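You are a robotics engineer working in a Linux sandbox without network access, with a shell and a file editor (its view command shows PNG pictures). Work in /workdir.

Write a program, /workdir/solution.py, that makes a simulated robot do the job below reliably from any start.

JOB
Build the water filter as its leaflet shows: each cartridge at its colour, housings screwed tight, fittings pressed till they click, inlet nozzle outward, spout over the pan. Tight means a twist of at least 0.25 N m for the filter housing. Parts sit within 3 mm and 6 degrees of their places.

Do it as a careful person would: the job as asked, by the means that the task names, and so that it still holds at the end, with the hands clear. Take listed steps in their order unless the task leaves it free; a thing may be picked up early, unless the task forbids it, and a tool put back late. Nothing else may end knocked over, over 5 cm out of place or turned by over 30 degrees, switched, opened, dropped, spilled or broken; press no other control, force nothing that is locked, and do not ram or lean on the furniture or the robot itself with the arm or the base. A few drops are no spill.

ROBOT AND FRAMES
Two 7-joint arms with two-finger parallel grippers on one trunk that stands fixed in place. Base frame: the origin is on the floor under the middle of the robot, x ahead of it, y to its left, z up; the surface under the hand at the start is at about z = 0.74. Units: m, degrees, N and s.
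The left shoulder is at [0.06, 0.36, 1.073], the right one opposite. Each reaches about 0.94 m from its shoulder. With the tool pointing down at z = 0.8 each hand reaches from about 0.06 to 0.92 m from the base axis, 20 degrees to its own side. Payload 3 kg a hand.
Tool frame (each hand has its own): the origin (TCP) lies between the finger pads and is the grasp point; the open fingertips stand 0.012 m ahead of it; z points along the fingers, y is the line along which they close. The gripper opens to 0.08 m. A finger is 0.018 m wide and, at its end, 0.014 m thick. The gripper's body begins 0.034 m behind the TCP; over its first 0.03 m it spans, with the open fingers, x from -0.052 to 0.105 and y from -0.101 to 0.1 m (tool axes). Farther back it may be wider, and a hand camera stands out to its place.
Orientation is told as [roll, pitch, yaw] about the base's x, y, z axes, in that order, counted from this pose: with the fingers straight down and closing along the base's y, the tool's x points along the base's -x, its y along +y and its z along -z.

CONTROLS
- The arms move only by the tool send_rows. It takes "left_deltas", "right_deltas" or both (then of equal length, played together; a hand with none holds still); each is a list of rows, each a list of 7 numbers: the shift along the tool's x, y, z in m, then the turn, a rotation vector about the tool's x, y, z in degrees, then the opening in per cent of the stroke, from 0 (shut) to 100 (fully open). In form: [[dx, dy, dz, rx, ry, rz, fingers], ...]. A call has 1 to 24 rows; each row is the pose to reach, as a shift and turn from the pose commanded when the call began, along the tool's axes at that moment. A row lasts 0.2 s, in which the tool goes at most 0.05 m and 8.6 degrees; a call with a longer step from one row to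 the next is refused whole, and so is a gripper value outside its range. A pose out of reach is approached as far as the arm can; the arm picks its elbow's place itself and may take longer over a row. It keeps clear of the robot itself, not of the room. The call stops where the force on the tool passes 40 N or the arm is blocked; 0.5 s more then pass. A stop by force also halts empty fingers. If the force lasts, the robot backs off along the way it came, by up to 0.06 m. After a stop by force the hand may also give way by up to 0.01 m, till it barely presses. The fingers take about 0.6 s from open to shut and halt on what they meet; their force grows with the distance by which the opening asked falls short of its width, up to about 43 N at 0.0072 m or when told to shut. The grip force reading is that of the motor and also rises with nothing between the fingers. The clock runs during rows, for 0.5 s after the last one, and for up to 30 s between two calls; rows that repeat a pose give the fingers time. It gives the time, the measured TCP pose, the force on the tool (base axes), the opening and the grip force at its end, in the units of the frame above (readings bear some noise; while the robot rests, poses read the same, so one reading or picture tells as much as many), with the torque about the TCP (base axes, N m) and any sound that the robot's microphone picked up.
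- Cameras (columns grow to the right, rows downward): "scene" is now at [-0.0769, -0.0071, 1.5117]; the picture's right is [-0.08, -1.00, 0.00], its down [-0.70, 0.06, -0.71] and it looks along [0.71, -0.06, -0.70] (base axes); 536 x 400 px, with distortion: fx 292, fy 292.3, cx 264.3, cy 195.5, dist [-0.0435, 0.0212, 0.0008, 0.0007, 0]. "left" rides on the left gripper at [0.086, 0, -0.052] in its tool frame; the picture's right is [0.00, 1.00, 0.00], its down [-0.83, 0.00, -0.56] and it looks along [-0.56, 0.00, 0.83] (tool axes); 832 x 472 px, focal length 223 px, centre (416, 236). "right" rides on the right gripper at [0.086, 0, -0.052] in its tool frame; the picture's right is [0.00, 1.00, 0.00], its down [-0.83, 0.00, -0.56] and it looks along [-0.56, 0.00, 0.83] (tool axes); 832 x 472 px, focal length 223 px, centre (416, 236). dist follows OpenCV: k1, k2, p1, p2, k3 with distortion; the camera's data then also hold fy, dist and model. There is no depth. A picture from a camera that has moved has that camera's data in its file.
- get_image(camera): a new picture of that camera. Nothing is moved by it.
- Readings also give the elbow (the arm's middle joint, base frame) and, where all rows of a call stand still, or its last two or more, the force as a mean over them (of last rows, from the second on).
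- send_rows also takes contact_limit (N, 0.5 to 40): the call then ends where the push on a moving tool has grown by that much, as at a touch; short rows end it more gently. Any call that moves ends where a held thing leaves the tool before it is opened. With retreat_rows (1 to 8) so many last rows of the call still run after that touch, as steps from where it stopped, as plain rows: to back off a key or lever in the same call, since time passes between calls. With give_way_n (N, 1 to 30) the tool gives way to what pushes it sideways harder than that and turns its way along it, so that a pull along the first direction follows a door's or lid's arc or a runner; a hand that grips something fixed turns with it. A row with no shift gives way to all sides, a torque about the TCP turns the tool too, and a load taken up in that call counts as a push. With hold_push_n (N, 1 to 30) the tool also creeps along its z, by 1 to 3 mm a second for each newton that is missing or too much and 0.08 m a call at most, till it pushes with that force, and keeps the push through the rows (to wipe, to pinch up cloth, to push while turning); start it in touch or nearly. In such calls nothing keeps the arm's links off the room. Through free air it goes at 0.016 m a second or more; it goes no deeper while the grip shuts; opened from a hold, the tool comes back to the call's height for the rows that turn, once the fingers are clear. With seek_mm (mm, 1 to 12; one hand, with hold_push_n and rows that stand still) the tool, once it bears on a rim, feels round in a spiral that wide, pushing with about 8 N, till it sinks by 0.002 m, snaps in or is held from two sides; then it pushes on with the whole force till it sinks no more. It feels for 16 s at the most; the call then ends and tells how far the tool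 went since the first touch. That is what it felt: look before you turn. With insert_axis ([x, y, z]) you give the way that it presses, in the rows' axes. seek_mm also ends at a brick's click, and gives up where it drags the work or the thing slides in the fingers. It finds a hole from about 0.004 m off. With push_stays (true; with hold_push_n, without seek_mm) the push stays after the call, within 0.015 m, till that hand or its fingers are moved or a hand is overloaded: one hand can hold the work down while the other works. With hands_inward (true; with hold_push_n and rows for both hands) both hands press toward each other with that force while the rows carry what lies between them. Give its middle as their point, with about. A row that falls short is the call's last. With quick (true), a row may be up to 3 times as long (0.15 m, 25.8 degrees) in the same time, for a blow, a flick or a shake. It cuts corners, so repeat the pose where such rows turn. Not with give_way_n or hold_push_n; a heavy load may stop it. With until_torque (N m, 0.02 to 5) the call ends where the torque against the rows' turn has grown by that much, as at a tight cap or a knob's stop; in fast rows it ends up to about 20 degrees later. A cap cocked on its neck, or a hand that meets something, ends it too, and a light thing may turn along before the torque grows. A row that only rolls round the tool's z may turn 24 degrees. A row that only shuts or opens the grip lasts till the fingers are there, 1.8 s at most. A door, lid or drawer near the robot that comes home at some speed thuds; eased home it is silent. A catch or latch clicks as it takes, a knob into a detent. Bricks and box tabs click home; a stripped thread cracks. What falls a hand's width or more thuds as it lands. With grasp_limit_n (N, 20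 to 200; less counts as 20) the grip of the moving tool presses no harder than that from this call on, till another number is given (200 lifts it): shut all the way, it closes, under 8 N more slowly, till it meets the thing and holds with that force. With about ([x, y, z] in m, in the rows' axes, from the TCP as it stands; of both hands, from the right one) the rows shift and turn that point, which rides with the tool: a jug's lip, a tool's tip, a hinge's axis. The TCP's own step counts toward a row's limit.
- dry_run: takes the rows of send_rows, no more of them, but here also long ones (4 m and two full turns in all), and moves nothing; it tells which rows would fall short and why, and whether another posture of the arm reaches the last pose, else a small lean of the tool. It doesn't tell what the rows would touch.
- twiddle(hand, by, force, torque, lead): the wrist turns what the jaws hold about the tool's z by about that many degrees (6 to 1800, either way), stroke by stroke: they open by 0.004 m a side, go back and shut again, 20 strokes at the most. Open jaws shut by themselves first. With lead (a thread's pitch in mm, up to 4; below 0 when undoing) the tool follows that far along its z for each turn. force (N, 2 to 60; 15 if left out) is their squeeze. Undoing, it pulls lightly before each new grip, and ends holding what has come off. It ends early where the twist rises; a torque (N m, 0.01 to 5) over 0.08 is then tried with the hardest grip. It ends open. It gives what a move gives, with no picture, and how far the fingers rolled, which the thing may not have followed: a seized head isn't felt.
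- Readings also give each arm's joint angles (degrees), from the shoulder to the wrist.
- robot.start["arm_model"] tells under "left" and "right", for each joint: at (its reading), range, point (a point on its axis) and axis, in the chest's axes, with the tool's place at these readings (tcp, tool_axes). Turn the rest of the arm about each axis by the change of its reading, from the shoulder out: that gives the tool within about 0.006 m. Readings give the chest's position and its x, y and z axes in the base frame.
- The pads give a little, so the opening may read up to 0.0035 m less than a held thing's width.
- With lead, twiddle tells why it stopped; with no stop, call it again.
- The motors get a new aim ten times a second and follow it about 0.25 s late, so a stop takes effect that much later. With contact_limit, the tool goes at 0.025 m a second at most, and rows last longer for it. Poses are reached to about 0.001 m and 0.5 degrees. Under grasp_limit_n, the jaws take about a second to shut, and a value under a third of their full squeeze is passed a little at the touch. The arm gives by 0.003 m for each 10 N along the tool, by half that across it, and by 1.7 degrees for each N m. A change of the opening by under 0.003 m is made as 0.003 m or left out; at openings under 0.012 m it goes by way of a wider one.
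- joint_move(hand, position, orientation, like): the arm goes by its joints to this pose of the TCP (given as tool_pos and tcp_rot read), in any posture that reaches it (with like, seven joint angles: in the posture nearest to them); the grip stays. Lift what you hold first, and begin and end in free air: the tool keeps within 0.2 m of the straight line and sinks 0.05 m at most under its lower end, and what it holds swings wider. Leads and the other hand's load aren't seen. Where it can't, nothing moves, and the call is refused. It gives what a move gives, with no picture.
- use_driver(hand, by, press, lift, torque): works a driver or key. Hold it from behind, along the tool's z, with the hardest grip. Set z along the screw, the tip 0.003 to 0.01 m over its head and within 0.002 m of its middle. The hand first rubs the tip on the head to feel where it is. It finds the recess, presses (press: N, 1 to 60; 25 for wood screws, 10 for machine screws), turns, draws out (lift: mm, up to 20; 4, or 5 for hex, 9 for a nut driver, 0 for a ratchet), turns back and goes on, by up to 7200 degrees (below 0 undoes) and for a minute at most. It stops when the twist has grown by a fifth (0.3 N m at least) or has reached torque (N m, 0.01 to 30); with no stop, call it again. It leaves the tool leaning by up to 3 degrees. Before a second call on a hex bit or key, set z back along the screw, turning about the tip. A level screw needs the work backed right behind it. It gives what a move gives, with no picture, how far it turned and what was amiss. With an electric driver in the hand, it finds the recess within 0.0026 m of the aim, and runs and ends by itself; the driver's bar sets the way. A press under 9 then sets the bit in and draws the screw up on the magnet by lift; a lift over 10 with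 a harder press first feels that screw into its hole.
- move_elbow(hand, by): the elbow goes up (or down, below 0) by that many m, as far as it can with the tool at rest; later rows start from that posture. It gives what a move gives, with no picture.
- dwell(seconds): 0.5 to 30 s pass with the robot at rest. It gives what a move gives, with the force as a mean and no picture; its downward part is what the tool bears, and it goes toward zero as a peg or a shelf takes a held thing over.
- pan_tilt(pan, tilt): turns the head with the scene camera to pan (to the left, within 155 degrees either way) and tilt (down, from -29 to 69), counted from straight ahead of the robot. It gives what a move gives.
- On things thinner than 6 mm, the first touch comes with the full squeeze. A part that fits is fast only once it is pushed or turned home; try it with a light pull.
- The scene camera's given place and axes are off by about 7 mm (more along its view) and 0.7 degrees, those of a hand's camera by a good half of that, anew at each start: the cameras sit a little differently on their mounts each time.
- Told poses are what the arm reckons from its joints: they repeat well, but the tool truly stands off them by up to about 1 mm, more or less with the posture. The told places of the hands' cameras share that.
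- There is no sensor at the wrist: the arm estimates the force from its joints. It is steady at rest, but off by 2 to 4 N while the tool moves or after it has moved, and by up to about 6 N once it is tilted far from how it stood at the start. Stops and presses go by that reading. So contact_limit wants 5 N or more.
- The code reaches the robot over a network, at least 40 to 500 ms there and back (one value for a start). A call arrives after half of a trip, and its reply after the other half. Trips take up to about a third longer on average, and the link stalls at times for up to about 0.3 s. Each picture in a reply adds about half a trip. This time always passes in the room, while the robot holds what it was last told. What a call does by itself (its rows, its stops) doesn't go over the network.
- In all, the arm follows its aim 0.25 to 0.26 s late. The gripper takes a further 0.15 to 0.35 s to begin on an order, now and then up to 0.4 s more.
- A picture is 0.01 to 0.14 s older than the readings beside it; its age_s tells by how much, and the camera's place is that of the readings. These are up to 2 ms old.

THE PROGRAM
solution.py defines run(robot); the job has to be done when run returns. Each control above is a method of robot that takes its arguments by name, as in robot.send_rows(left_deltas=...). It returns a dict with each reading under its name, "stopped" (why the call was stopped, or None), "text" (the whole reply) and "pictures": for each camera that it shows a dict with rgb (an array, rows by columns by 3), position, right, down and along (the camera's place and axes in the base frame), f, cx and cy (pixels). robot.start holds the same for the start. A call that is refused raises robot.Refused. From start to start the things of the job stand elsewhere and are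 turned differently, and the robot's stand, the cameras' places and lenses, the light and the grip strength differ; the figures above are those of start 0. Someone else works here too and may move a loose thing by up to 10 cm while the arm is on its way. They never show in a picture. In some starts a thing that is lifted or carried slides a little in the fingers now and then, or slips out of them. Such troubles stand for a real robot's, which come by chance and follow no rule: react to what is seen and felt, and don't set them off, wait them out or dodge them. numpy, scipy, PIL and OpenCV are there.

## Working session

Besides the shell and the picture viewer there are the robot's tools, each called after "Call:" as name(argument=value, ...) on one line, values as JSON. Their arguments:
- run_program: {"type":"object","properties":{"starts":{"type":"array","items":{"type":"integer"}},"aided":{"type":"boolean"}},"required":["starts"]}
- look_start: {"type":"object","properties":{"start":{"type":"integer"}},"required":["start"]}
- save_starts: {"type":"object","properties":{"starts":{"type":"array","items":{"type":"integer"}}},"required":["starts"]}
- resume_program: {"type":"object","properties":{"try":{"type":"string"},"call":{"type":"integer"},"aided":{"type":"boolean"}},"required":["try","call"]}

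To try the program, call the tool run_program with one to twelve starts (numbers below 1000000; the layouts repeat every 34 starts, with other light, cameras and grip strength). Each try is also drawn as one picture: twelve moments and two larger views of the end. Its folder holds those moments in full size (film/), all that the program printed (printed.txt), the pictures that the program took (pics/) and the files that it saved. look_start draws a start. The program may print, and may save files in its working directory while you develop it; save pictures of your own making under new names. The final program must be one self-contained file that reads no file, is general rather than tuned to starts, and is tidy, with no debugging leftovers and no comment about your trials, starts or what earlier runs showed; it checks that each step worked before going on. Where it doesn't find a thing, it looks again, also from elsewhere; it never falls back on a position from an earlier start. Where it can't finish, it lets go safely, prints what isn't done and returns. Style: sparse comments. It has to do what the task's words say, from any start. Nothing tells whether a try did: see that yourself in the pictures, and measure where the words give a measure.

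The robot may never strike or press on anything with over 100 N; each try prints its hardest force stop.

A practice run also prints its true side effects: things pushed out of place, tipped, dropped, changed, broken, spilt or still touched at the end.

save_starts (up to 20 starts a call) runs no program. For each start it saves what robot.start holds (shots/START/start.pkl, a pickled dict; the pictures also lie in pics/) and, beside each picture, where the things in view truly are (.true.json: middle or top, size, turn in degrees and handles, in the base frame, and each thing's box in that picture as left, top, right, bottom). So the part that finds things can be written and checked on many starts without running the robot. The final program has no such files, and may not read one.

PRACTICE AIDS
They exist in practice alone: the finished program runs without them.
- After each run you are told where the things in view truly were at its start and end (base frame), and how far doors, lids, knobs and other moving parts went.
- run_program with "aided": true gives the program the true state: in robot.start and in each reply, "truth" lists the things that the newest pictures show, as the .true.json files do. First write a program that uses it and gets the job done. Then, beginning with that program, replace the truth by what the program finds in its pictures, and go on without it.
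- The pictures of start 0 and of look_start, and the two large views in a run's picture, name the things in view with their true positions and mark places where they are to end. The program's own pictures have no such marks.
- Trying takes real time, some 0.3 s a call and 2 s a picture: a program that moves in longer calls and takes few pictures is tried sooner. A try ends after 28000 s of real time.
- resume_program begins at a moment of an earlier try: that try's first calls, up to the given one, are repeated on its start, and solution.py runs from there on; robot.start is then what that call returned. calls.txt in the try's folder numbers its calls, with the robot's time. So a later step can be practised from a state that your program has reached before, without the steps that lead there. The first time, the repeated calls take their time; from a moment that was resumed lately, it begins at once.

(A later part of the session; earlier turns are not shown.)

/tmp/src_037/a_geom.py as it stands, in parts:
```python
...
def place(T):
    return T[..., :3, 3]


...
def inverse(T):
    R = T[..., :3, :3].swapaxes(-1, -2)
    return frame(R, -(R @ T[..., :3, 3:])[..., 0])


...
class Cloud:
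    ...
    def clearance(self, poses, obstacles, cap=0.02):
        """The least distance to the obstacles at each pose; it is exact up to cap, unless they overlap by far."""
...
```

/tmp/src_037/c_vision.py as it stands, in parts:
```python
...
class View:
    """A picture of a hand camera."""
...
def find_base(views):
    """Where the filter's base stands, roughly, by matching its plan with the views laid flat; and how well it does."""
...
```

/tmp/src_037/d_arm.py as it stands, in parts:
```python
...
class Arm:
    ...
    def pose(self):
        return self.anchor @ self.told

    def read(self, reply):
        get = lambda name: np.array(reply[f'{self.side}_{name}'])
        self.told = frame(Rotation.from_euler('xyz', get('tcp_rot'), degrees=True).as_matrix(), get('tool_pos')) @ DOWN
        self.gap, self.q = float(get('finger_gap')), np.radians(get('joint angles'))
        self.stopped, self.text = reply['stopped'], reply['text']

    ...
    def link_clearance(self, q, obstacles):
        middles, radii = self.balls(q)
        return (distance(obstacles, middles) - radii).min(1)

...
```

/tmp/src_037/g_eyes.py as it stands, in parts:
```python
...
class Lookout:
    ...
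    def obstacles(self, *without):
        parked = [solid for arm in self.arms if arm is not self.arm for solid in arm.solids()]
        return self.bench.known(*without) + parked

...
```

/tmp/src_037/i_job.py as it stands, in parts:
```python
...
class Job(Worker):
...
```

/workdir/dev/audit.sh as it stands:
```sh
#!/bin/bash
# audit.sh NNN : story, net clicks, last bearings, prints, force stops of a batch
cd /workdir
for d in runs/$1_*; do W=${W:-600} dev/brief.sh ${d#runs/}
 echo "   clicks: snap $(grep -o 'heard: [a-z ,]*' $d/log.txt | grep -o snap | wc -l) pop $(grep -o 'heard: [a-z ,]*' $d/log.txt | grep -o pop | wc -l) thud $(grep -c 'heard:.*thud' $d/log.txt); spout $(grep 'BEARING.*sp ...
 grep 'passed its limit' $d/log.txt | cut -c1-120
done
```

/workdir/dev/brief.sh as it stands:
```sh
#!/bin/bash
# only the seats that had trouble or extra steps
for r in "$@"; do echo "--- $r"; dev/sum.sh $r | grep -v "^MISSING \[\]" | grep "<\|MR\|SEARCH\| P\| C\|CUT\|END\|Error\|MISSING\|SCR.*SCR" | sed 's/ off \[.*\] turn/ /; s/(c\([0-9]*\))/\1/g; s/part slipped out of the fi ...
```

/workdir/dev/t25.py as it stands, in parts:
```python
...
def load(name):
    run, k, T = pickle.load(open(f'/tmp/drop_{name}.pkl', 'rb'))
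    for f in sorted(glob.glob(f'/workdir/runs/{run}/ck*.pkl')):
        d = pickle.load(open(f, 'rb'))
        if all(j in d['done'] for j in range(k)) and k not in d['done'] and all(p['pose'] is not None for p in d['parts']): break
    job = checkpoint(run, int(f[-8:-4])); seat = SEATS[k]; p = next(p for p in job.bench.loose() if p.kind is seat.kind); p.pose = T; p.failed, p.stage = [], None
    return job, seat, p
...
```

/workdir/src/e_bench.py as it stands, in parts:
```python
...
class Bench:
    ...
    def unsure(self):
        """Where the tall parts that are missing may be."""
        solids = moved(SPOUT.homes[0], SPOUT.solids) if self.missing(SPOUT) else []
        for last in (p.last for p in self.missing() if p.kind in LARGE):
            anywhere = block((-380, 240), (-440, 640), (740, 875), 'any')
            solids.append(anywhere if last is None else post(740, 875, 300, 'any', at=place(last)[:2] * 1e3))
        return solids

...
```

Call:
run_program(starts=[185,191,192,193,194,195,196,197,198,199])

```text
start 185: the program ran to its end; ended at 1879 s after 1075 calls; force stops 0; side effects: none; picture: runs/037_start185/film.png
truly, at the start (base frame, m): sealing ring middle [0.583, 0.485, 0.76], turned -90.0 degrees; sediment cartridge middle [0.668, 0.442, 0.796], turned -90.0 degrees; sealing ring middle [0.583, 0.395, 0.76], turned -90.0 degrees; carbon cartridge middle [0.668, 0.374, 0.796], turned -90.0 degrees; sealing ring middle [0.678, -0.22, 0.76], turned -90.0 degrees; mineral cartridge middle [0.735, 0.542, 0.796], turned 144.0 degrees; inlet sieve middle [0.644, -0.108, 0.762], turned 105.0 degrees; drip pan middle [0.407, 0.037, 0.749], turned 19.0 degrees; drip grid middle [0.594, -0.235, 0.761], turned 15.0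 degrees; spout collar middle [0.763, -0.185, 0.762], turned -90.0 degrees; filter housing middle [0.819, 0.501, 0.773], turned 0.0 degrees; filter housing middle [0.782, 0.406, 0.775], turned 0.0 degrees; filter housing middle [0.765, 0.334, 0.809], turned -90.0 degrees; link tube middle [0.829, 0.157, 0.747], turned 84.0 degrees; link tube middle [0.763, 0.031, 0.766], turned 93.0 degrees; inlet elbow middle [0.678, -0.096, 0.769], turned -90.0 degrees
truly, at the end (base frame, m): sealing ring middle [0.67, 0.27, 0.781], turned -113.0 degrees; sediment cartridge middle [0.669, 0.27, 0.838], turned -120.0 degrees; sealing ring middle [0.669, 0.185, 0.781], turned -91.0 degrees; carbon cartridge middle [0.669, 0.185, 0.838], turned -96.0 degrees; sealing ring middle [0.669, 0.101, 0.781], turned -59.0 degrees; mineral cartridge middle [0.669, 0.1, 0.838], turned 97.0 degrees; drip pan middle [0.59, 0.011, 0.788], turned 90.0 degrees; drip grid middle [0.591, 0.011, 0.795], turned 90.0 degrees; spout collar middle [0.674, 0.011, 0.783], turned -22.0 degrees; filter housing middle [0.669, 0.1, 0.843], turned 59.0 degrees; filter housing middle [0.669, 0.185, 0.843], turned -10.0 degrees; filter housing middle [0.669, 0.27, 0.843], turned 70.0 degrees; link tube middle [0.579, 0.171, 0.798], turned 90.0 degrees; link tube middle [0.579, 0.237, 0.798], turned 90.0 degrees; inlet elbow middle [0.579, 0.304, 0.799], turned -90.0 degrees; flush stopper middle [0.579, 0.121, 0.795], turned -170.0 degrees

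start 191: the program ran to its end; ended at 2136 s after 1149 calls; force stops 0; side effects: none; picture: runs/037_start191/film.png
truly, at the start (base frame, m): sealing ring middle [0.583, 0.485, 0.76], turned -90.0 degrees; sediment cartridge middle [0.689, 0.428, 0.796], turned 144.0 degrees; sealing ring middle [0.583, 0.395, 0.76], turned -90.0 degrees; carbon cartridge middle [0.693, 0.366, 0.796], turned -30.0 degrees; sealing ring middle [0.678, -0.22, 0.76], turned -90.0 degrees; mineral cartridge middle [0.694, 0.517, 0.796], turned -91.0 degrees; inlet sieve middle [0.63, -0.289, 0.749], turned 33.0 degrees; drip pan middle [0.573, -0.095, 0.758], turned -144.0 degrees; drip grid middle [0.553, -0.2, 0.761], turned -127.0 degrees; spout collar middle [0.763, -0.185, 0.762], turned -90.0 degrees; filter housing middle [0.796, 0.538, 0.775], turned -47.0 degrees; filter housing middle [0.765, 0.422, 0.809], turned -90.0 degrees; filter housing middle [0.765, 0.334, 0.809], turned -90.0 degrees; link tube middle [0.825, 0.089, 0.752], turned -42.0 degrees; link tube middle [0.744, 0.147, 0.756], turned -53.0 degrees; inlet elbow middle [0.766, -0.261, 0.76], turned -73.0 degrees
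truly, at the end (base frame, m): sediment cartridge middle [0.667, 0.269, 0.838], turned 122.0 degrees; sealing ring middle [0.668, 0.1, 0.781], turned -88.0 degrees; carbon cartridge middle [0.668, 0.184, 0.838], turned -33.0 degrees; sealing ring middle [0.668, 0.185, 0.781], turned -28.0 degrees; mineral cartridge middle [0.668, 0.1, 0.838], turned -152.0 degrees; drip pan middle [0.589, 0.011, 0.788], turned -90.0 degrees; drip grid middle [0.59, 0.01, 0.795], turned -90.0 degrees; spout collar middle [0.673, 0.01, 0.783], turned -60.0 degrees; filter housing middle [0.668, 0.1, 0.843], turned 22.0 degrees; filter housing middle [0.668, 0.27, 0.843], turned 64.0 degrees; filter housing middle [0.668, 0.185, 0.843], turned 54.0 degrees; link tube middle [0.578, 0.237, 0.798], turned 90.0 degrees; link tube middle [0.578, 0.171, 0.798], turned 90.0 degrees; inlet elbow middle [0.578, 0.304, 0.799], turned -88.0 degrees; flush stopper middle [0.578, 0.121, 0.795], turned -147.0 degrees; tap knob middle [0.578, 0.079, 0.811], turned -169.0 degrees

start 192: the program ran to its end; ended at 30 s after 4 calls; force stops 0; side effects: none; picture: runs/037_start192/film.png
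truly, at the start (base frame, m): sealing ring middle [0.633, 0.385, 0.76], turned -90.0 degrees; sediment cartridge middle [0.707, 0.348, 0.796], turned 101.0 degrees; sealing ring middle [0.633, 0.295, 0.76], turned -90.0 degrees; carbon cartridge middle [0.727, 0.26, 0.796], turned 125.0 degrees; sealing ring middle [0.728, -0.32, 0.76], turned -90.0 degrees; mineral cartridge middle [0.744, 0.416, 0.796], turned -147.0 degrees; inlet sieve middle [0.758, -0.269, 0.762], turned -104.0 degrees; drip pan middle [0.619, -0.185, 0.758], turned 24.0 degrees; drip grid middle [0.51, -0.119, 0.752], turned 120.0 degrees; spout collar middle [0.813, -0.285, 0.762], turned -90.0 degrees; filter housing middle [0.815, 0.41, 0.809], turned -90.0 degrees; filter housing middle [0.815, 0.322, 0.809], turned -90.0 degrees; filter housing middle [0.815, 0.234, 0.809], turned -90.0 degrees; link tube middle [0.863, 0.157, 0.753], turned -31.0 degrees; link tube middle [0.888, 0.064, 0.747], turned -123.0 degrees; inlet elbow middle [0.728, -0.196, 0.769], turned -90.0 degrees
truly, at the end (base frame, m): sealing ring middle [0.633, 0.385, 0.76], turned -90.0 degrees; sediment cartridge middle [0.707, 0.348, 0.796], turned 101.0 degrees; sealing ring middle [0.633, 0.295, 0.76], turned -90.0 degrees; carbon cartridge middle [0.727, 0.26, 0.796], turned 125.0 degrees; sealing ring middle [0.728, -0.32, 0.76], turned -90.0 degrees; mineral cartridge middle [0.744, 0.416, 0.796], turned -147.0 degrees; inlet sieve middle [0.758, -0.269, 0.762], turned -104.0 degrees; drip pan middle [0.619, -0.185, 0.758], turned 24.0 degrees; drip grid middle [0.51, -0.119, 0.752], turned 120.0 degrees; spout collar middle [0.813, -0.285, 0.762], turned -90.0 degrees; filter housing middle [0.815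, 0.41, 0.809], turned -90.0 degrees; filter housing middle [0.815, 0.322, 0.809], turned -90.0 degrees; filter housing middle [0.815, 0.234, 0.809], turned -90.0 degrees; link tube middle [0.863, 0.157, 0.753], turned -31.0 degrees; link tube middle [0.888, 0.064, 0.747], turned -123.0 degrees; inlet elbow middle [0.728, -0.196, 0.769], turned -90.0 degrees
Stopped: the place is out of reach
The arm couldn't be drawn back.
Not fitted: link tube, link tube, inlet sieve, flush stopper, tap valve, inlet elbow, spout collar, tap knob, drip pan, sealing ring, sealing ring, sealing ring, drip grid, sediment cartridge, carbon cartridge, mineral cartridge, filter housing, filter housing, filter housing, spout

start 193: the program ran to its end; ended at 1970 s after 1128 calls; force stops 0; side effects: none; picture: runs/037_start193/film.png
truly, at the start (base frame, m): sealing ring middle [0.633, 0.285, 0.76], turned -90.0 degrees; sediment cartridge middle [0.762, 0.248, 0.796], turned 163.0 degrees; sealing ring middle [0.633, 0.195, 0.76], turned -90.0 degrees; carbon cartridge middle [0.753, 0.188, 0.796], turned -65.0 degrees; sealing ring middle [0.728, -0.42, 0.76], turned -90.0 degrees; mineral cartridge middle [0.7, 0.299, 0.796], turned 151.0 degrees; inlet sieve middle [0.869, -0.467, 0.753], turned 41.0 degrees; drip pan middle [0.586, -0.298, 0.758], turned 95.0 degrees; drip grid middle [0.583, -0.437, 0.757], turned 146.0 degrees; spout collar middle [0.813, -0.385, 0.762], turned -90.0 degrees; filter housing middle [0.841, 0.306, 0.775], turned 0.0 degrees; filter housing middle [0.867, 0.213, 0.774], turned -27.0 degrees; filter housing middle [0.815, 0.134, 0.809], turned -90.0 degrees; link tube middle [0.89, -0.145, 0.747], turned 91.0 degrees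; link tube middle [0.891, 0.049, 0.747], turned -126.0 degrees; inlet elbow middle [0.728, -0.296, 0.769], turned -90.0 degrees
truly, at the end (base frame, m): sealing ring middle [0.633, 0.285, 0.76], turned -90.0 degrees; sediment cartridge middle [0.762, 0.248, 0.796], turned 163.0 degrees; sealing ring middle [0.633, 0.195, 0.76], turned -90.0 degrees; carbon cartridge middle [0.753, 0.188, 0.796], turned -65.0 degrees; sealing ring middle [0.728, -0.42, 0.76], turned -90.0 degrees; mineral cartridge middle [0.7, 0.299, 0.796], turned 151.0 degrees; inlet sieve middle [0.628, 0.096, 0.792], turned 0.0 degrees; drip pan middle [0.586, -0.298, 0.758], turned 95.0 degrees; drip grid middle [0.583, -0.437, 0.757], turned 146.0 degrees; spout collar middle [0.518, 0.065, 0.744], turned -1.0 degrees; filter housing middle [0.841, 0.306, 0.775], turned 0.0 degrees; filter housing middle [0.519, 0.429, 0.768], turned 73.0 degrees; filter housing middle [0.519, 0.246, 0.8], turned -92.0 degrees; link tube middle [0.628, 0.037, 0.798], turned 90.0 degrees; link tube middle [0.904, 0.048, 0.747], turned -157.0 degrees; inlet elbow middle [0.728, -0.296, 0.769], turned -90.0 degrees
cut short

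start 194: the program ran to its end; ended at 2162 s after 1231 calls; force stops 0; side effects: none; picture: runs/037_start194/film.png
truly, at the start (base frame, m): sealing ring middle [0.583, 0.385, 0.76], turned -90.0 degrees; sediment cartridge middle [0.668, 0.342, 0.796], turned -90.0 degrees; sealing ring middle [0.583, 0.295, 0.76], turned -90.0 degrees; carbon cartridge middle [0.668, 0.274, 0.796], turned -90.0 degrees; sealing ring middle [0.678, -0.32, 0.76], turned -90.0 degrees; mineral cartridge middle [0.658, 0.435, 0.796], turned 72.0 degrees; inlet sieve middle [0.745, -0.372, 0.762], turned -12.0 degrees; drip pan middle [0.514, -0.264, 0.754], turned 99.0 degrees; drip grid middle [0.564, -0.341, 0.761], turned -1.0 degrees; spout collar middle [0.763, -0.285, 0.762], turned -90.0 degrees; filter housing middle [0.761, 0.436, 0.776], turned -4.0 degrees; filter housing middle [0.73, 0.336, 0.776], turned -87.0 degrees; filter housing middle [0.843, 0.215, 0.768], turned 8.0 degrees; link tube middle [0.758, 0.098, 0.756], turned -118.0 degrees; link tube middle [0.823, 0.063, 0.752], turned -14.0 degrees; inlet elbow middle [0.8, -0.238, 0.76], turned -4.0 degrees
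truly, at the end (base frame, m): sediment cartridge middle [0.669, 0.17, 0.838], turned -95.0 degrees; carbon cartridge middle [0.668, 0.086, 0.838], turned -111.0 degrees; sealing ring middle [0.668, 0.001, 0.781], turned -58.0 degrees; mineral cartridge middle [0.668, 0.001, 0.838], turned -1.0 degrees; drip pan middle [0.589, -0.088, 0.788], turned 90.0 degrees; drip grid middle [0.59, -0.089, 0.795], turned 90.0 degrees; spout collar middle [0.674, -0.089, 0.783], turned 150.0 degrees; filter housing middle [0.669, 0.171, 0.843], turned -89.0 degrees; filter housing middle [0.669, 0.086, 0.843], turned -26.0 degrees; filter housing middle [0.669, 0.001, 0.843], turned 140.0 degrees; link tube middle [0.579, 0.138, 0.798], turned 90.0 degrees; link tube middle [0.579, 0.072, 0.798], turned 90.0 degrees; inlet elbow middle [0.579, 0.205, 0.799], turned -87.0 degrees; flush stopper middle [0.579, 0.022, 0.795], turned 180.0 degrees; tap knob middle [0.579, -0.02, 0.811], turned 52.0 degrees; filter spout middle [0.633, -0.09, 0.86], turned -89.0 degrees

start 195: the program ran to its end; ended at 1904 s after 1051 calls; force stops 0; side effects: none; picture: runs/037_start195/film.png
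truly, at the start (base frame, m): sealing ring middle [0.583, 0.285, 0.76], turned -90.0 degrees; sediment cartridge middle [0.668, 0.242, 0.796], turned -90.0 degrees; sealing ring middle [0.583, 0.195, 0.76], turned -90.0 degrees; carbon cartridge middle [0.703, 0.161, 0.796], turned -55.0 degrees; sealing ring middle [0.678, -0.42, 0.76], turned -90.0 degrees; mineral cartridge middle [0.652, 0.335, 0.796], turned 113.0 degrees; inlet sieve middle [0.806, -0.299, 0.762], turned 120.0 degrees; drip pan middle [0.593, -0.3, 0.758], turned -90.0 degrees; drip grid middle [0.462, -0.222, 0.752], turned -11.0 degrees; spout collar middle [0.763, -0.385, 0.762], turned -90.0 degrees; filter housing middle [0.842, 0.308, 0.767], turned 5.0 degrees; filter housing middle [0.765, 0.222, 0.809], turned -90.0 degrees; filter housing middle [0.805, 0.146, 0.775], turned 0.0 degrees; link tube middle [0.82, 0.002, 0.752], turned 62.0 degrees; link tube middle [0.825, -0.129, 0.747], turned -88.0 degrees; inlet elbow middle [0.678, -0.296, 0.769], turned -90.0 degrees
truly, at the end (base frame, m): sediment cartridge middle [0.669, 0.07, 0.838], turned -122.0 degrees; sealing ring middle [0.669, -0.014, 0.781], turned -89.0 degrees; carbon cartridge middle [0.668, -0.015, 0.838], turned -62.0 degrees; mineral cartridge middle [0.668, -0.1, 0.838], turned 82.0 degrees; drip pan middle [0.588, -0.189, 0.788], turned -91.0 degrees; drip grid middle [0.589, -0.188, 0.795], turned -91.0 degrees; spout collar middle [0.672, -0.189, 0.783], turned -90.0 degrees; filter housing middle [0.668, -0.099, 0.843], turned 111.0 degrees; filter housing middle [0.67, 0.071, 0.843], turned 58.0 degrees; filter housing middle [0.669, -0.014, 0.843], turned -8.0 degrees; link tube middle [0.579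, -0.028, 0.798], turned 89.0 degrees; link tube middle [0.579, 0.038, 0.798], turned 89.0 degrees; inlet elbow middle [0.58, 0.105, 0.799], turned -91.0 degrees; flush stopper middle [0.578, -0.078, 0.795], turned -110.0 degrees; tap knob middle [0.578, -0.12, 0.811], turned -163.0 degrees; filter spout middle [0.631, -0.191, 0.86], turned -88.0 degrees

start 196: the program ran to its end; ended at 2162 s after 1227 calls; force stops 0; side effects: none; picture: runs/037_start196/film.png
truly, at the start (base frame, m): sealing ring middle [0.583, 0.285, 0.76], turned -90.0 degrees; sediment cartridge middle [0.649, 0.247, 0.796], turned -159.0 degrees; sealing ring middle [0.583, 0.195, 0.76], turned -90.0 degrees; carbon cartridge middle [0.737, 0.215, 0.796], turned 69.0 degrees; sealing ring middle [0.678, -0.42, 0.76], turned -90.0 degrees; mineral cartridge middle [0.666, 0.343, 0.796], turned -86.0 degrees; inlet sieve middle [0.79, -0.332, 0.762], turned 2.0 degrees; drip pan middle [0.431, -0.258, 0.749], turned 38.0 degrees; drip grid middle [0.524, -0.392, 0.759], turned 84.0 degrees; spout collar middle [0.763, -0.385, 0.762], turned -90.0 degrees; filter housing middle [0.754, 0.343, 0.775], turned 90.0 degrees; filter housing middle [0.851, 0.245, 0.768], turned 0.0 degrees; filter housing middle [0.765, 0.134, 0.809], turned -90.0 degrees; link tube middle [0.786, -0.002, 0.756], turned 112.0 degrees; link tube middle [0.762, -0.193, 0.756], turned 163.0 degrees; inlet elbow middle [0.748, -0.467, 0.76], turned 144.0 degrees
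truly, at the end (base frame, m): sealing ring middle [0.668, 0.07, 0.781], turned -90.0 degrees; sediment cartridge middle [0.668, 0.07, 0.838], turned 173.0 degrees; sealing ring middle [0.669, -0.099, 0.781], turned -91.0 degrees; carbon cartridge middle [0.668, -0.015, 0.838], turned 48.0 degrees; sealing ring middle [0.668, -0.015, 0.781], turned -89.0 degrees; mineral cartridge middle [0.668, -0.1, 0.838], turned -132.0 degrees; drip pan middle [0.59, -0.19, 0.788], turned 90.0 degrees; drip grid middle [0.59, -0.19, 0.795], turned 90.0 degrees; spout collar middle [0.673, -0.19, 0.783], turned -60.0 degrees; filter housing middle [0.668, -0.015, 0.843], turned -137.0 degrees; filter housing middle [0.669, -0.1, 0.843], turned 88.0 degrees; filter housing middle [0.668, 0.07, 0.843], turned 72.0 degrees; link tube middle [0.578, 0.037, 0.798], turned 90.0 degrees; link tube middle [0.579, -0.029, 0.798], turned -90.0 degrees; inlet elbow middle [0.579, 0.104, 0.799], turned -92.0 degrees; flush stopper middle [0.579, -0.079, 0.795], turned -170.0 degrees

start 197: the program ran to its end; ended at 1941 s after 1064 calls; force stops 0; side effects: none; picture: runs/037_start197/film.png
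truly, at the start (base frame, m): sealing ring middle [0.633, 0.385, 0.76], turned -90.0 degrees; sediment cartridge middle [0.718, 0.342, 0.796], turned -90.0 degrees; sealing ring middle [0.633, 0.295, 0.76], turned -90.0 degrees; carbon cartridge middle [0.718, 0.274, 0.796], turned -90.0 degrees; sealing ring middle [0.728, -0.32, 0.76], turned -90.0 degrees; mineral cartridge middle [0.733, 0.423, 0.796], turned 135.0 degrees; inlet sieve middle [0.878, -0.318, 0.745], turned 87.0 degrees; drip pan middle [0.651, -0.256, 0.758], turned -159.0 degrees; drip grid middle [0.546, -0.242, 0.752], turned -169.0 degrees; spout collar middle [0.813, -0.285, 0.762], turned -90.0 degrees; filter housing middle [0.844, 0.4, 0.775], turned 0.0 degrees; filter housing middle [0.815, 0.322, 0.809], turned -90.0 degrees; filter housing middle [0.844, 0.23, 0.775], turned 0.0 degrees; link tube middle [0.801, -0.012, 0.756], turned 129.0 degrees; link tube middle [0.821, 0.075, 0.766], turned -90.0 degrees; inlet elbow middle [0.728, -0.196, 0.769], turned -90.0 degrees
truly, at the end (base frame, m): sealing ring middle [0.719, 0.17, 0.781], turned -118.0 degrees; sediment cartridge middle [0.718, 0.17, 0.838], turned -94.0 degrees; carbon cartridge middle [0.718, 0.084, 0.838], turned -117.0 degrees; sealing ring middle [0.719, 0.0, 0.781], turned -44.0 degrees; mineral cartridge middle [0.718, 0.0, 0.838], turned 98.0 degrees; drip pan middle [0.639, -0.089, 0.788], turned -90.0 degrees; drip grid middle [0.64, -0.09, 0.795], turned -90.0 degrees; spout collar middle [0.724, -0.09, 0.783], turned -66.0 degrees; filter housing middle [0.719, 0.0, 0.843], turned 42.0 degrees; filter housing middle [0.718, 0.17, 0.843], turned 72.0 degrees; filter housing middle [0.719, 0.085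, 0.843], turned 32.0 degrees; link tube middle [0.629, 0.071, 0.798], turned 90.0 degrees; link tube middle [0.629, 0.137, 0.798], turned -90.0 degrees; inlet elbow middle [0.629, 0.204, 0.799], turned -90.0 degrees; flush stopper middle [0.629, 0.021, 0.795], turned -112.0 degrees; tap knob middle [0.629, -0.021, 0.811], turned -127.0 degrees

start 198: the program ran to its end; ended at 2293 s after 1320 calls; force stops 1, the hardest at 40 N; side effects: none; picture: runs/037_start198/film.png
truly, at the start (base frame, m): sealing ring middle [0.583, 0.285, 0.76], turned -90.0 degrees; sediment cartridge middle [0.667, 0.289, 0.796], turned 70.0 degrees; sealing ring middle [0.583, 0.195, 0.76], turned -90.0 degrees; carbon cartridge middle [0.694, 0.172, 0.796], turned 29.0 degrees; sealing ring middle [0.678, -0.42, 0.76], turned -90.0 degrees; mineral cartridge middle [0.632, 0.345, 0.796], turned -177.0 degrees; inlet sieve middle [0.658, -0.356, 0.762], turned -124.0 degrees; drip pan middle [0.435, -0.282, 0.749], turned -34.0 degrees; drip grid middle [0.523, -0.399, 0.759], turned 102.0 degrees; spout collar middle [0.763, -0.385, 0.762], turned -90.0 degrees; filter housing middle [0.761, 0.336, 0.775], turned 90.0 degrees; filter housing middle [0.789, 0.213, 0.775], turned 0.0 degrees; filter housing middle [0.765, 0.134, 0.809], turned -90.0 degrees; link tube middle [0.811, -0.139, 0.756], turned -77.0 degrees; link tube middle [0.805, -0.041, 0.756], turned -87.0 degrees; inlet elbow middle [0.811, -0.459, 0.759], turned -138.0 degrees
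truly, at the end (base frame, m): sediment cartridge middle [0.669, 0.069, 0.838], turned 59.0 degrees; carbon cartridge middle [0.668, -0.015, 0.838], turned 29.0 degrees; mineral cartridge middle [0.668, -0.1, 0.838], turned 151.0 degrees; drip pan middle [0.589, -0.189, 0.788], turned -90.0 degrees; drip grid middle [0.59, -0.189, 0.795], turned -90.0 degrees; spout collar middle [0.673, -0.19, 0.783], turned 99.0 degrees; filter housing middle [0.669, -0.015, 0.843], turned 3.0 degrees; filter housing middle [0.668, -0.1, 0.843], turned 46.0 degrees; filter housing middle [0.669, 0.07, 0.843], turned 63.0 degrees; link tube middle [0.578, -0.029, 0.798], turned 90.0 degrees; link tube middle [0.579, 0.037, 0.798], turned 89.0 degrees; inlet elbow middle [0.579, 0.104, 0.799], turned -91.0 degrees; flush stopper middle [0.578, -0.079, 0.795], turned -155.0 degrees; tap knob middle [0.578, -0.121, 0.811], turned 138.0 degrees; filter spout middle [0.632, -0.191, 0.86], turned -89.0 degrees

start 199: the program ran to its end; ended at 1837 s after 1021 calls; force stops 0; side effects: none; picture: runs/037_start199/film.png
truly, at the start (base frame, m): sealing ring middle [0.583, 0.335, 0.76], turned -90.0 degrees; sediment cartridge middle [0.699, 0.293, 0.796], turned -51.0 degrees; sealing ring middle [0.583, 0.245, 0.76], turned -90.0 degrees; carbon cartridge middle [0.704, 0.216, 0.796], turned 166.0 degrees; sealing ring middle [0.678, -0.37, 0.76], turned -90.0 degrees; mineral cartridge middle [0.656, 0.366, 0.796], turned -50.0 degrees; inlet sieve middle [0.823, -0.245, 0.753], turned 121.0 degrees; drip pan middle [0.568, -0.243, 0.758], turned 68.0 degrees; drip grid middle [0.428, -0.393, 0.752], turned -132.0 degrees; spout collar middle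 [0.763, -0.335, 0.762], turned -90.0 degrees; filter housing middle [0.748, 0.384, 0.776], turned 17.0 degrees; filter housing middle [0.803, 0.281, 0.775], turned 0.0 degrees; filter housing middle [0.765, 0.184, 0.809], turned -90.0 degrees; link tube middle [0.78, -0.149, 0.756], turned -159.0 degrees; link tube middle [0.758, 0.025, 0.764], turned -4.0 degrees; inlet elbow middle [0.757, -0.266, 0.76], turned -25.0 degrees
truly, at the end (base frame, m): sealing ring middle [0.669, 0.12, 0.781], turned -120.0 degrees; sediment cartridge middle [0.669, 0.119, 0.838], turned -57.0 degrees; carbon cartridge middle [0.668, 0.035, 0.838], turned 143.0 degrees; mineral cartridge middle [0.668, -0.05, 0.838], turned -98.0 degrees; drip pan middle [0.589, -0.14, 0.788], turned 90.0 degrees; drip grid middle [0.589, -0.139, 0.795], turned -90.0 degrees; spout collar middle [0.672, -0.14, 0.783], turned -61.0 degrees; filter housing middle [0.669, 0.035, 0.843], turned 40.0 degrees; filter housing middle [0.668, -0.05, 0.843], turned -35.0 degrees; filter housing middle [0.669, 0.12, 0.843], turned 83.0 degrees; link tube middle [0.579, 0.021, 0.798], turned 90.0 degrees; link tube middle [0.579, 0.087, 0.798], turned 90.0 degrees; inlet elbow middle [0.579, 0.154, 0.799], turned -89.0 degrees; flush stopper middle [0.579, -0.029, 0.795], turned -82.0 degrees; tap knob middle [0.579, -0.071, 0.811], turned 89.0 degrees; filter spout middle [0.632, -0.14, 0.86], turned -90.0 degrees
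```

```bash
cd /workdir && cat runs/037_start192/log.txt | cut -c1-250; cat runs/037_start192/calls.txt | cut -c1-300; W=500 dev/audit.sh 037; cat dev/lg.sh
```

```text
    c1 3.0 r joint  p=(-374.2 -400.0 1149.9) F=[0.0, 1.0, 2.0] gap=80.0 dq=0 
    c2 3.9 l send_  p=(-390.4 531.3 1098.3) F=[0.0, -0.0, 0.0] gap=80.0 
    c3 17.0 l send_  p=(-390.4 531.3 1098.3) F=[0.0, 0.0, 0.0] gap=80.0 
    c4 30.2 l send_  p=(-390.4 531.3 1098.3) F=[0.0, -0.0, 0.0] gap=80.0 
 RECOVER  [c4 t30.2 r70 u41]
END [c4 t30.2 r76 u43]
1 3.0 s joint_move
2 3.9 s send_rows
3 17.0 s send_rows
4 30.2 s send_rows
--- 037_start185
 f:valve268 <fingers have missed the tap valve> f:valve304 d:valve333 P => valve  0.0 [c389
 d:colla429 <stopped row 8> d:colla467 <spout collar isn't where it was> SEARCH d:colla518 => collar  3.2 [c553
END [c1075 t1878.9 r2345 u339]
   clicks: snap 7 pop 0 thud 0; spout 1.2 (45.2 -134.9 860.5); rolls 906 932 901  
--- 037_start191
 MR s:housi303 f:stopp334 d:stopp366 => stopper  0.0 [c399
 d:colla567 d:colla605 <spout collar lies otherwise than it seemed> => collar  0.0 [c635
END [c1149 t2135.6 r2469 u366]
   clicks: snap 7 pop 0 thud 0; spout 0.2 (45.4 -134.8 860.4); rolls 918 903 908  
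--- 037_start192
END [c4 t30.2 r76 u43]
   clicks: snap 0 pop 0 thud 0; spout ; rolls  Stopped: the place is out of reach
The arm couldn't be drawn back.
Not fitted: link tube, link tube, inlet sieve, flush stopper, tap valve, inlet elbow, spout collar, tap knob, drip pan, sealing ring, sealing ring, sealing ring, drip grid, sediment cartridge, carbon cartridge, mineral cartridge, filter housing, filter housing, filter housing, spout
--- 037_start193
 MR f:valve103 <tap valve lies otherwise than it seemed> MR f:valve130 <fingers have missed the tap valve> MR f:valve165 <fingers have missed the tap valve> MR f:valve202 MR s:housi237 MR f:housi271 f:link305 <fingers have missed the link tube> f:link347 <fingers have missed the link tube> MR <link tube can't be got at> MR <link tube can't be got at> MR <link tube can't be got at> MR <link tube can't be got at> MR s:colla531 s:sieve563 MR <inlet sieve can't be got at> d:sieve610 => sieve  4.5 [c
 MR <link tube can't be got at> MR <link tube can't be got at> MR <link tube can't be got at> f:link778 <fingers have missed the link tube> MR <link tube can't be got at> MR <link tube can't be got at> MR <link tube can't be got at> MR <link tube can't be got at> MR <link tube can't be got at> MR <link tube can't be got at> MR <link tube can't be got at> MR <link tube can't be got at> MR <link tube can't be got at>CUT SHORT
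END [c1128 t1969.6 r2869 u1051]
   clicks: snap 1 pop 0 thud 0; spout ; rolls  cut short
--- 037_start194
 d:stopp246 <flush stopper lies otherwise than it seemed> s:stopp276 d:stopp312 <flush stopper lies otherwise than it seemed> d:stopp337 P P d:stopp441 <flush stopper lies otherwise than it seemed> d:stopp466 => stopper  0.0 [c495
END [c1231 t2162.1 r2525 u408]
   clicks: snap 7 pop 0 thud 0; spout 0.6 (45.3 -134.9 860.3); rolls 906 894 891  
--- 037_start195
 d:stopp205 <flush stopper lies otherwise than it seemed> f:stopp228 d:stopp259 => stopper  0.0 [c308
 d:valve308 <things have been moved> SEARCH f:valve344 <fingers have missed the tap valve> f:valve376 d:valve408 => valve  0.0 [c442
END [c1051 t1904.2 r2456 u405]
   clicks: snap 7 pop 0 thud 0; spout 1.0 (45.2 -135.2 860.5); rolls 939 890 910  
--- 037_start196
 MR s:housi266 f:stopp297 d:stopp326 => stopper  0.0 [c361
 d:ring669 <slip> SEARCH d:ring716 => ring  0.3 [c750
 f:grid793 <drip grid lies otherwise than it seemed> d:grid816 => grid  0.2 [c848
 d:housi1050 <place is out of reach> d:housi1084 <slip> SEARCH d:housi1136 SCR => housing  0.7 [c1184
END [c1227 t2162.4 r2577 u406]
   clicks: snap 7 pop 0 thud 0; spout 0.2 (45.5 -134.9 860.4); rolls 908 899 910  
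--- 037_start197
 f:stopp241 d:stopp273 P => stopper  0.0 [c334
 MR s:housi334 f:valve368 d:valve403 => valve  0.0 [c436
 d:knob517 <tap knob lies otherwise than it seemed> d:knob545 => knob  0.0 [c575
END [c1064 t1940.7 r2344 u315]
   clicks: snap 7 pop 0 thud 0; spout -0.4 (45.1 -135.1 860.4); rolls 918 909 910  
--- 037_start198
 MR MR f:spout205 f:stopp238 d:stopp272 => stopper  0.0 [c336
 f:colla467 d:colla503 <spout collar isn't where it was> SEARCH d:colla548 <fingers have missed the spout collar> d:colla578 => collar  0.8 [c612
 d:ring673 P => ring  0.4 [c728
 d:housi1069 <slip> SEARCH d:housi1114 SCR => housing  0.5 [c1171
 d:spout1227 <slip> SEARCH d:spout1270 =>  1.0 [c1318
END [c1320 t2293.1 r2680 u448]
   clicks: snap 7 pop 0 thud 1; spout 1.0 (44.9 -135.2 860.2); rolls 894 902 900  
    c561 912.3 r send_  p=(-206.6 -125.9 753.3) F=[-1.0, -2.0, -0.0] gap=47.6 ! ['stopped in row 1 (right hand): the for
--- 037_start199
 f:valve246 <slip> SEARCH MR s:housi297 f:valve328 d:valve358 => valve  0.0 [c390
END [c1021 t1837.4 r2337 u336]
   clicks: snap 7 pop 0 thud 0; spout 0.5 (45.2 -135.1 860.3); rolls 909 896 911  
#!/bin/bash
# lg.sh RUN level(0 top,1 skills,2 fits,3 details,4 calls) [from call] [to call]
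awk -v L=${2:-1} -v A=${3:-0} -v B=${4:-99999} '{ if (match($0,/\[c[0-9]+ /)) c=substr($0,RSTART+2,RLENGTH-3)+0; else if (match($0,/^    c[0-9]+ /)) c=substr($0,6,RLENGTH-6)+0; match($0,/^ */); if (c>=A && c<=B && (RLENGTH<=L || (L>=2 && $0 ~ /! / && $0 !~ /touch/))) print }' /workdir/runs/$1/log.txt | cut -c1-${W:-260}
```

View /workdir/runs/037_start192/film.png

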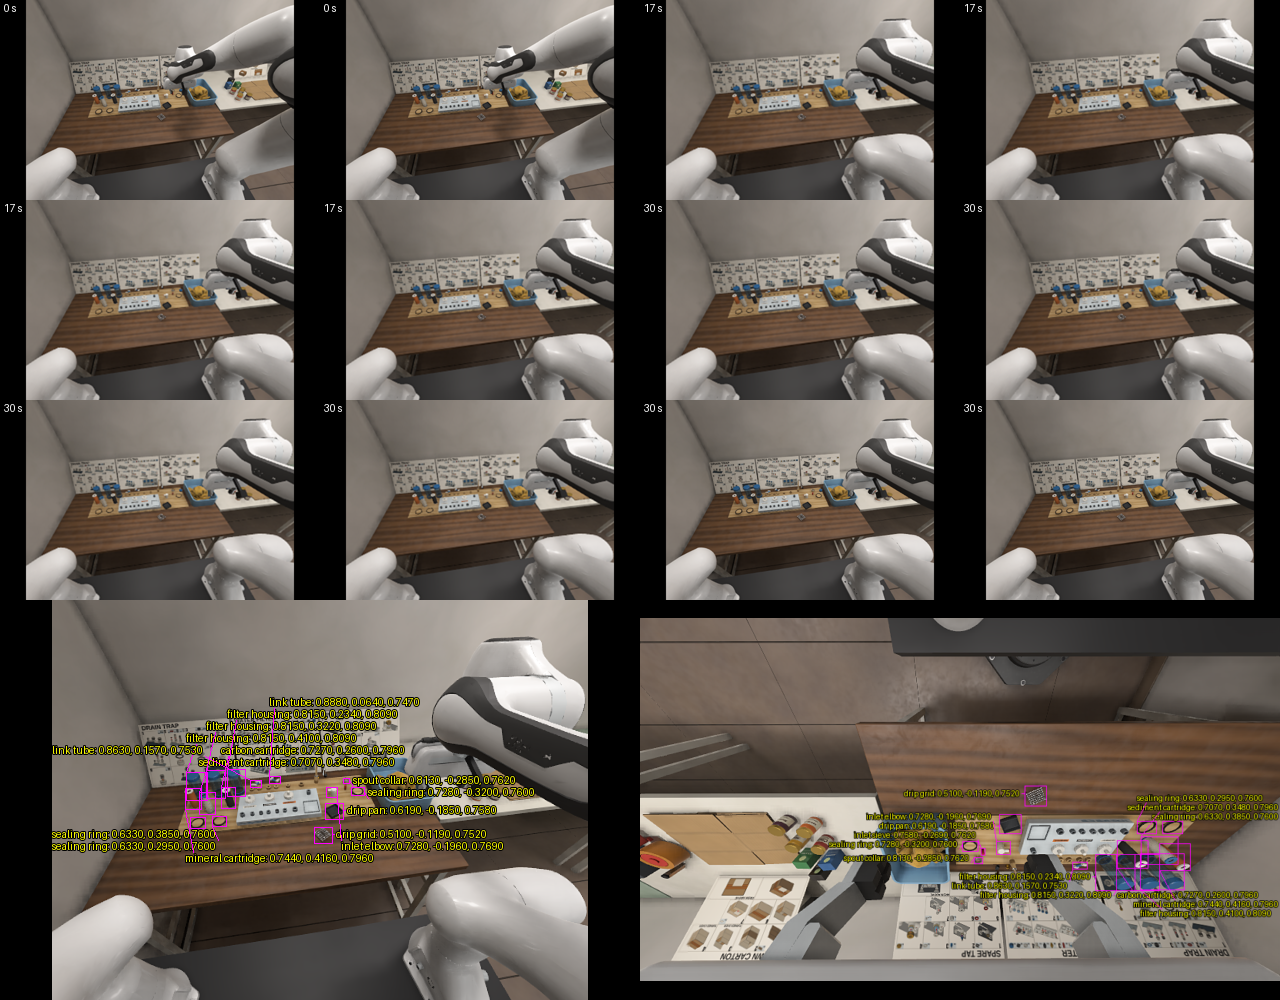

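```bash
cd /workdir && ls runs/037_start192 shots | head -60 | tr '\n' ' '; cat dev/py; sed -n 1,60p dev/dry.py; grep -h -m3 '^    c[0-9]' runs/03[367]_*/log.txt | grep ' l ' | awk '{print $5,$6,$7,$8}' | head -70 | paste - - -
```

```text
runs/037_start192: calls.txt film film.png log.txt pics printed.txt solution.py  shots: 0 1 10 11 12 13 14 15 16 17 18 19 2 3 4 5 6 7 8 9 #!/bin/bash
cd /workdir; OMP_NUM_THREADS=1 OPENBLAS_NUM_THREADS=1 PYTHONPATH=/workdir/dev:$PYTHONPATH exec python "$@"
import sys,os; sys.path.insert(0,'/workdir/dev'); os.makedirs('/tmp/dry',exist_ok=True); os.chdir('/tmp/dry')
import pickle,time
exec(open(os.environ.get('SOL','/workdir/solution.py')).read())
class R: pass
_reach=Planner.reachable
def reachable(self,costs,chosen,targets,goals):
    out=[]
    plans=_reach(self,costs,chosen,targets,goals)
    for pl in plans: pl.target=min([t for t,k in zip(targets,chosen) if np.array_equal(self.tools[k],pl.tool)],key=lambda t:comfort((t@pl.closed)[2,2]))
    return plans
Planner.reachable=reachable
for s in map(int,sys.argv[1:]):
    LOG=open(f'log{s}.txt','w'); out=[]; t0=time.time()
    r=R(); r.start=pickle.load(open(f'/workdir/shots/{s}/start.pkl','rb')); job=Job(r)
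    for a in job.arms: a.anchor=pickle.load(open(f'/workdir/dev/cache/cal{s}{a.side[0].upper()}.pkl','rb'))[1]
    for p,(n,T) in zip(job.bench.parts,pickle.load(open(f'/workdir/dev/cache/inv{s}.pkl','rb'))):
        if T is None: T=p.kind.standing(-230,480,740)
        p.pose=T
        for h in p.kind.homes:
            if norm(place(h)-place(T))<0.01: p.pose=frame((p.kind.levelled(T))[:3,:3],[*place(T)[:2],h[2,3]])
    def take(pl):
        job.plan=pl; out.append(f"{pl.stage[0].upper()}:{pl.part.kind.name.split()[0 if 'cart' in pl.part.kind.name or 'link' in pl.part.kind.name else -1][:5]} {pl.cost:.0f}{pl.arm.side[0]} {angle((pl.part.pose@pl.tool)[:3,2],-Z):.0f}/{angle((pl.target@pl.closed)[:3,2],-Z):.0f}")
        if len(out)>45: raise KeyboardInterrupt
    def insert(seat): job.plan.part.pose=job.plan.target if seat is SPOUT_STAND else seat.pose; job.plan.part.fast=True
    def set_down(T,e): job.plan.part.pose=job.plan.target
    def stop(*a): out.append('STUCK'); raise KeyboardInterrupt
    job.take,job.insert,job.set_down,job.recover,job.search=take,insert,set_down,stop,stop
    _S['start']=None; job.review=lambda seat: None
    try: job.build()
    except KeyboardInterrupt: pass
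    print(f'#{s} done {sum(bool(p.seat) for p in job.bench.parts)} moves {len(out)} {time.time()-t0:.0f}s',', '.join(out),flush=True)
p=(-196.8 181.2 1026.8) F=[-0.0,	p=(-44.1 51.0 935.7) F=[0.0,	p=(-6.8 160.9 1028.9) F=[2.0,
p=(-44.1 50.7 934.7) F=[-0.0,	p=(34.1 265.2 1001.5) F=[-1.0,	p=(-43.2 52.2 935.0) F=[-1.0,
p=(-187.8 180.6 1042.6) F=[1.0,	p=(-73.2 234.2 1095.5) F=[-0.0,	p=(-44.2 50.4 934.7) F=[0.0,
p=(-120.9 173.7 1080.5) F=[-2.0,	p=(-44.1 50.7 934.9) F=[-2.0,	p=(10.5 208.9 1008.0) F=[0.0,
p=(-43.7 52.7 936.1) F=[1.0,	p=(-12.4 197.5 1040.3) F=[0.0,	p=(-43.7 52.7 935.9) F=[2.0,
p=(-35.9 253.4 1007.2) F=[0.0,	p=(-44.6 49.6 934.2) F=[-1.0,	p=(36.2 220.7 1079.2) F=[0.0,
p=(-44.4 50.5 934.9) F=[1.0,	p=(-61.0 208.1 1036.2) F=[0.0,	p=(-43.9 51.8 935.0) F=[2.0,
p=(-105.2 149.1 1039.5) F=[0.0,	p=(-43.6 51.2 935.0) F=[1.0,	p=(-89.5 166.8 1000.5) F=[1.0,
p=(-43.8 51.1 934.7) F=[-0.0,	p=(-169.5 224.1 1045.4) F=[-0.0,	p=(-43.9 50.4 934.8) F=[2.0,
p=(1.9 225.8 1011.2) F=[0.0,	p=(-45.1 50.5 934.0) F=[-0.0,	p=(-118.8 183.8 1038.9) F=[0.0,
p=(-43.8 50.4 935.2) F=[-1.0,	p=(-28.2 308.6 999.8) F=[0.0,	p=(-44.0 50.6 935.3) F=[1.0,
p=(-21.5 197.4 1029.7) F=[1.0,	p=(-43.9 52.7 935.6) F=[1.0,	p=(-85.8 114.8 1059.5) F=[2.0,
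p=(-43.7 50.9 934.8) F=[-0.0,	p=(-72.1 119.1 1028.1) F=[0.0,	p=(-74.4 208.2 1030.4) F=[0.0,
p=(-44.0 50.4 934.6) F=[0.0,	p=(-158.4 197.1 1045.4) F=[-1.0,	p=(-43.9 50.3 934.2) F=[-2.0,
p=(-390.4 531.3 1098.3) F=[0.0,	p=(-390.4 531.3 1098.3) F=[0.0,	p=(-91.7 258.3 1045.2) F=[-1.0,
p=(-44.0 50.3 935.2) F=[-2.0,	p=(22.0 209.9 1005.3) F=[-1.0,	p=(-44.5 50.7 934.8) F=[0.0,
p=(4.6 248.2 1099.9) F=[-0.0,	p=(-44.0 52.1 935.2) F=[-1.0,	p=(-110.4 275.2 1082.7) F=[0.0,
p=(-44.4 50.2 934.3) F=[1.0,	p=(-51.8 237.3 1034.9) F=[0.0,	p=(-44.0 50.5 934.5) F=[0.0,
p=(-117.0 197.8 1035.2) F=[0.0,	p=(-44.5 50.9 935.3) F=[-1.0,	p=(-65.3 204.7 1050.7) F=[1.0,
p=(-44.6 50.4 934.7) F=[0.0,		
```

Call:
save_starts(starts=[192])

```text
shots/192: start.pkl, pics/000_scene.true.json, pics/000_right.true.json, pics/000_left.true.json
```

```bash
cd /workdir && cat > dev/s1.py <<'EOF'
import sys,pickle,glob,numpy as np
exec(''.join(open(f).read() for f in sorted(glob.glob('/workdir/src/[a-z]_*.py'))))
class R: pass
for s in sys.argv[1:]:
    r=R(); r.start=pickle.load(open(f'/workdir/shots/{s}/start.pkl','rb')); job=Job(r)
    base,m=find_base([View(a,r.start['pictures'][a.side]) for a in job.arms])
    for a in job.arms: a.anchor=inverse(base)
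    out=f'{s} base {(place(base)*1e3).round()} m {m:.2f}'
    for a in job.arms:
        job.arm=a
        out+=f" | {a.side[0]} told {(place(a.told)*1e3).round()} q {np.degrees(a.q).round()} hand {a.clearance(a.pose[None],job.obstacles()+job.bench.unsure())[0]*1e3:.0f} link {a.link_clearance(a.q[None],job.obstacles())[0]*1e3:.0f}"
    print(out)
EOF
dev/py dev/s1.py 192 0 1 2 3 4 5 6 7 8 9 10 11 12 13 14 15 16 17 18 19
```

```text
192 base [674.  40.   0.] m 0.61 | l told [ 284.  571. 1098.] q [-41. -46.  -2. 155.  -1.  71. -42.] hand -3 link 56 | r told [ 499. -226. 1010.] q [ 12. -11.   5. 140.   1.  50.  16.] hand 20 link 365
0 base [ 672. -100.    0.] m 0.83 | l told [ 518.  101. 1039.] q [ 22.  -2.   8. 125.   0.  56.  29.] hand 20 link 102 | r told [ 505. -358. 1107.] q [  0. -19.  -0. 134.   0.  66.   0.] hand 20 link 253
1 base [626.  -8.   0.] m 0.82 | l told [ 476.  222. 1025.] q [ 10. -16.   9. 143.   3.  53.  16.] hand 20 link 168 | r told [ 479. -236. 1092.] q [  8. -20.   8. 137.   3.  63.  14.] hand 20 link 274
2 base [622.  -4.   0.] m 0.82 | l told [ 642.  223. 1046.] q [  9.  10.   4. 110.  -1.  60.  14.] hand 20 link 189 | r told [ 614. -281. 1016.] q [  5.   5.   3. 120.  -0.  54.   8.] hand 20 link 293
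3 base [622.  -2.   0.] m 0.80 | l told [ 531.  126. 1098.] q [ 21.  -5.   5. 120.   0.  65.  26.] hand 20 link 190 | r told [ 498. -291. 1080.] q [  4. -18.   5. 137.   2.  61.   7.] hand 20 link 212
4 base [626.  46.   0.] m 0.81 | l told [ 466.  229. 1066.] q [  8. -21.   9. 141.   4.  60.  15.] hand 20 link 218 | r told [ 483. -224. 1105.] q [ 10. -20.   7. 134.   3.  65.  15.] hand 20 link 260
5 base [626. -52.   0.] m 0.80 | l told [ 516.  148. 1047.] q [ 20.  -6.   5. 130.   1.  57.  24.] hand 20 link 136 | r told [ 465. -229. 1061.] q [ 10. -21.   7. 142.   3.  59.  16.] hand 20 link 206
6 base [ 676. -104.    0.] m 0.84 | l told [ 614.  100. 1071.] q [ 20.  11.   6. 104.  -1.  65.  26.] hand 20 link 117 | r told [ 524. -416. 1096.] q [ -7. -15.  -0. 131.   0.  64.  -7.] hand 20 link 303
7 base [626.  94.   0.] m 0.78 | l told [ 580.  315. 1087.] q [  2.  -5.   3. 122.   0.  63.   5.] hand 20 link 205 | r told [ 592. -101. 1069.] q [ 21.   8.   5. 109.  -1.  63.  26.] hand 20 link 237
8 base [626. -60.   0.] m 0.83 | l told [ 553.  197. 1081.] q [ 13.  -5.   5. 123.   0.  62.  18.] hand 20 link 124 | r told [ 564. -287. 1047.] q [  5.  -5.   3. 128.   0.  57.   8.] hand 20 link 262
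9 base [630.  -6.   0.] m 0.70 | l told [ 585.  249. 1078.] q [  5.  -2.   7. 120.   0.  62.  12.] hand 20 link 175 | r told [ 464. -264. 1004.] q [  6. -18.   8. 148.   3.  49.  11.] hand 20 link 341
10 base [622. -54.   0.] m 0.84 | l told [ 497.  199. 1057.] q [ 14. -13.   6. 135.   2.  58.  19.] hand 20 link 121 | r told [ 546. -339. 1102.] q [  3. -12.  -0. 127.  -0.  64.   2.] hand 20 link 314
11 base [626.  40.   0.] m 0.81 | l told [ 608.  272. 1016.] q [  5.   4.   4. 121.  -0.  54.   9.] hand 20 link 221 | r told [ 520. -240. 1103.] q [  6. -14.   8. 129.   2.  65.  13.] hand 20 link 349
12 base [622.  -6.   0.] m 0.79 | l told [ 656.  211. 1100.] q [ 10.  10.   5. 101.  -1.  69.  15.] hand 20 link 189 | r told [ 563. -274. 1048.] q [  5.  -5.   5. 128.   0.  57.   9.] hand 20 link 301
13 base [616.  -6.   0.] m 0.72 | l told [ 630.  226. 1013.] q [  9.  10.   5. 115.  -1.  55.  14.] hand 20 link 186 | r told [ 520. -271. 1018.] q [  6. -10.   5. 138.   1.  52.  10.] hand 20 link 323
14 base [626. -58.   0.] m 0.83 | l told [ 668.  197. 1082.] q [10. 14.  5. 99. -1. 68. 16.] hand 20 link 142 | r told [ 502. -340. 1028.] q [  1. -15.   1. 142.   0.  53.   2.] hand 20 link 364
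15 base [624. 138.   0.] m 0.79 | l told [ 524.  254. 1020.] q [  7.  -9.   6. 136.   1.  52.  12.] hand 20 link 212 | r told [ 532. -162. 1040.] q [ 18.  -4.   5. 128.   0.  56.  22.] hand 20 link 236
16 base [628. -60.   0.] m 0.74 | l told [ 648.  180. 1076.] q [ 12.  11.   6. 103.  -1.  66.  18.] hand 20 link 142 | r told [ 453. -317. 1057.] q [  1. -26.   5. 147.   2.  59.   4.] hand 20 link 351
17 base [622. 148.   0.] m 0.75 | l told [ 520.  362. 1028.] q [ -1. -12.   1. 139.   0.  53.  -1.] hand 20 link 308 | r told [ 482. -179. 1004.] q [ 18. -10.   6. 141.   1.  49.  22.] hand 20 link 328
18 base [624.  96.   0.] m 0.83 | l told [ 484.  193. 1070.] q [ 12. -16.   9. 136.   3.  60.  19.] hand 20 link 267 | r told [ 661. -180.  999.] q [ 12.  18.   5. 106.  -2.  57.  18.] hand 20 link 169
19 base [672.  -4.   0.] m 0.82 | l told [ 582.  190. 1030.] q [ 13.   3.   5. 122.  -0.  56.  18.] hand 20 link 190 | r told [ 624. -277. 1047.] q [  5.   5.   3. 116.  -0.  59.   9.] hand 20 link 251
```

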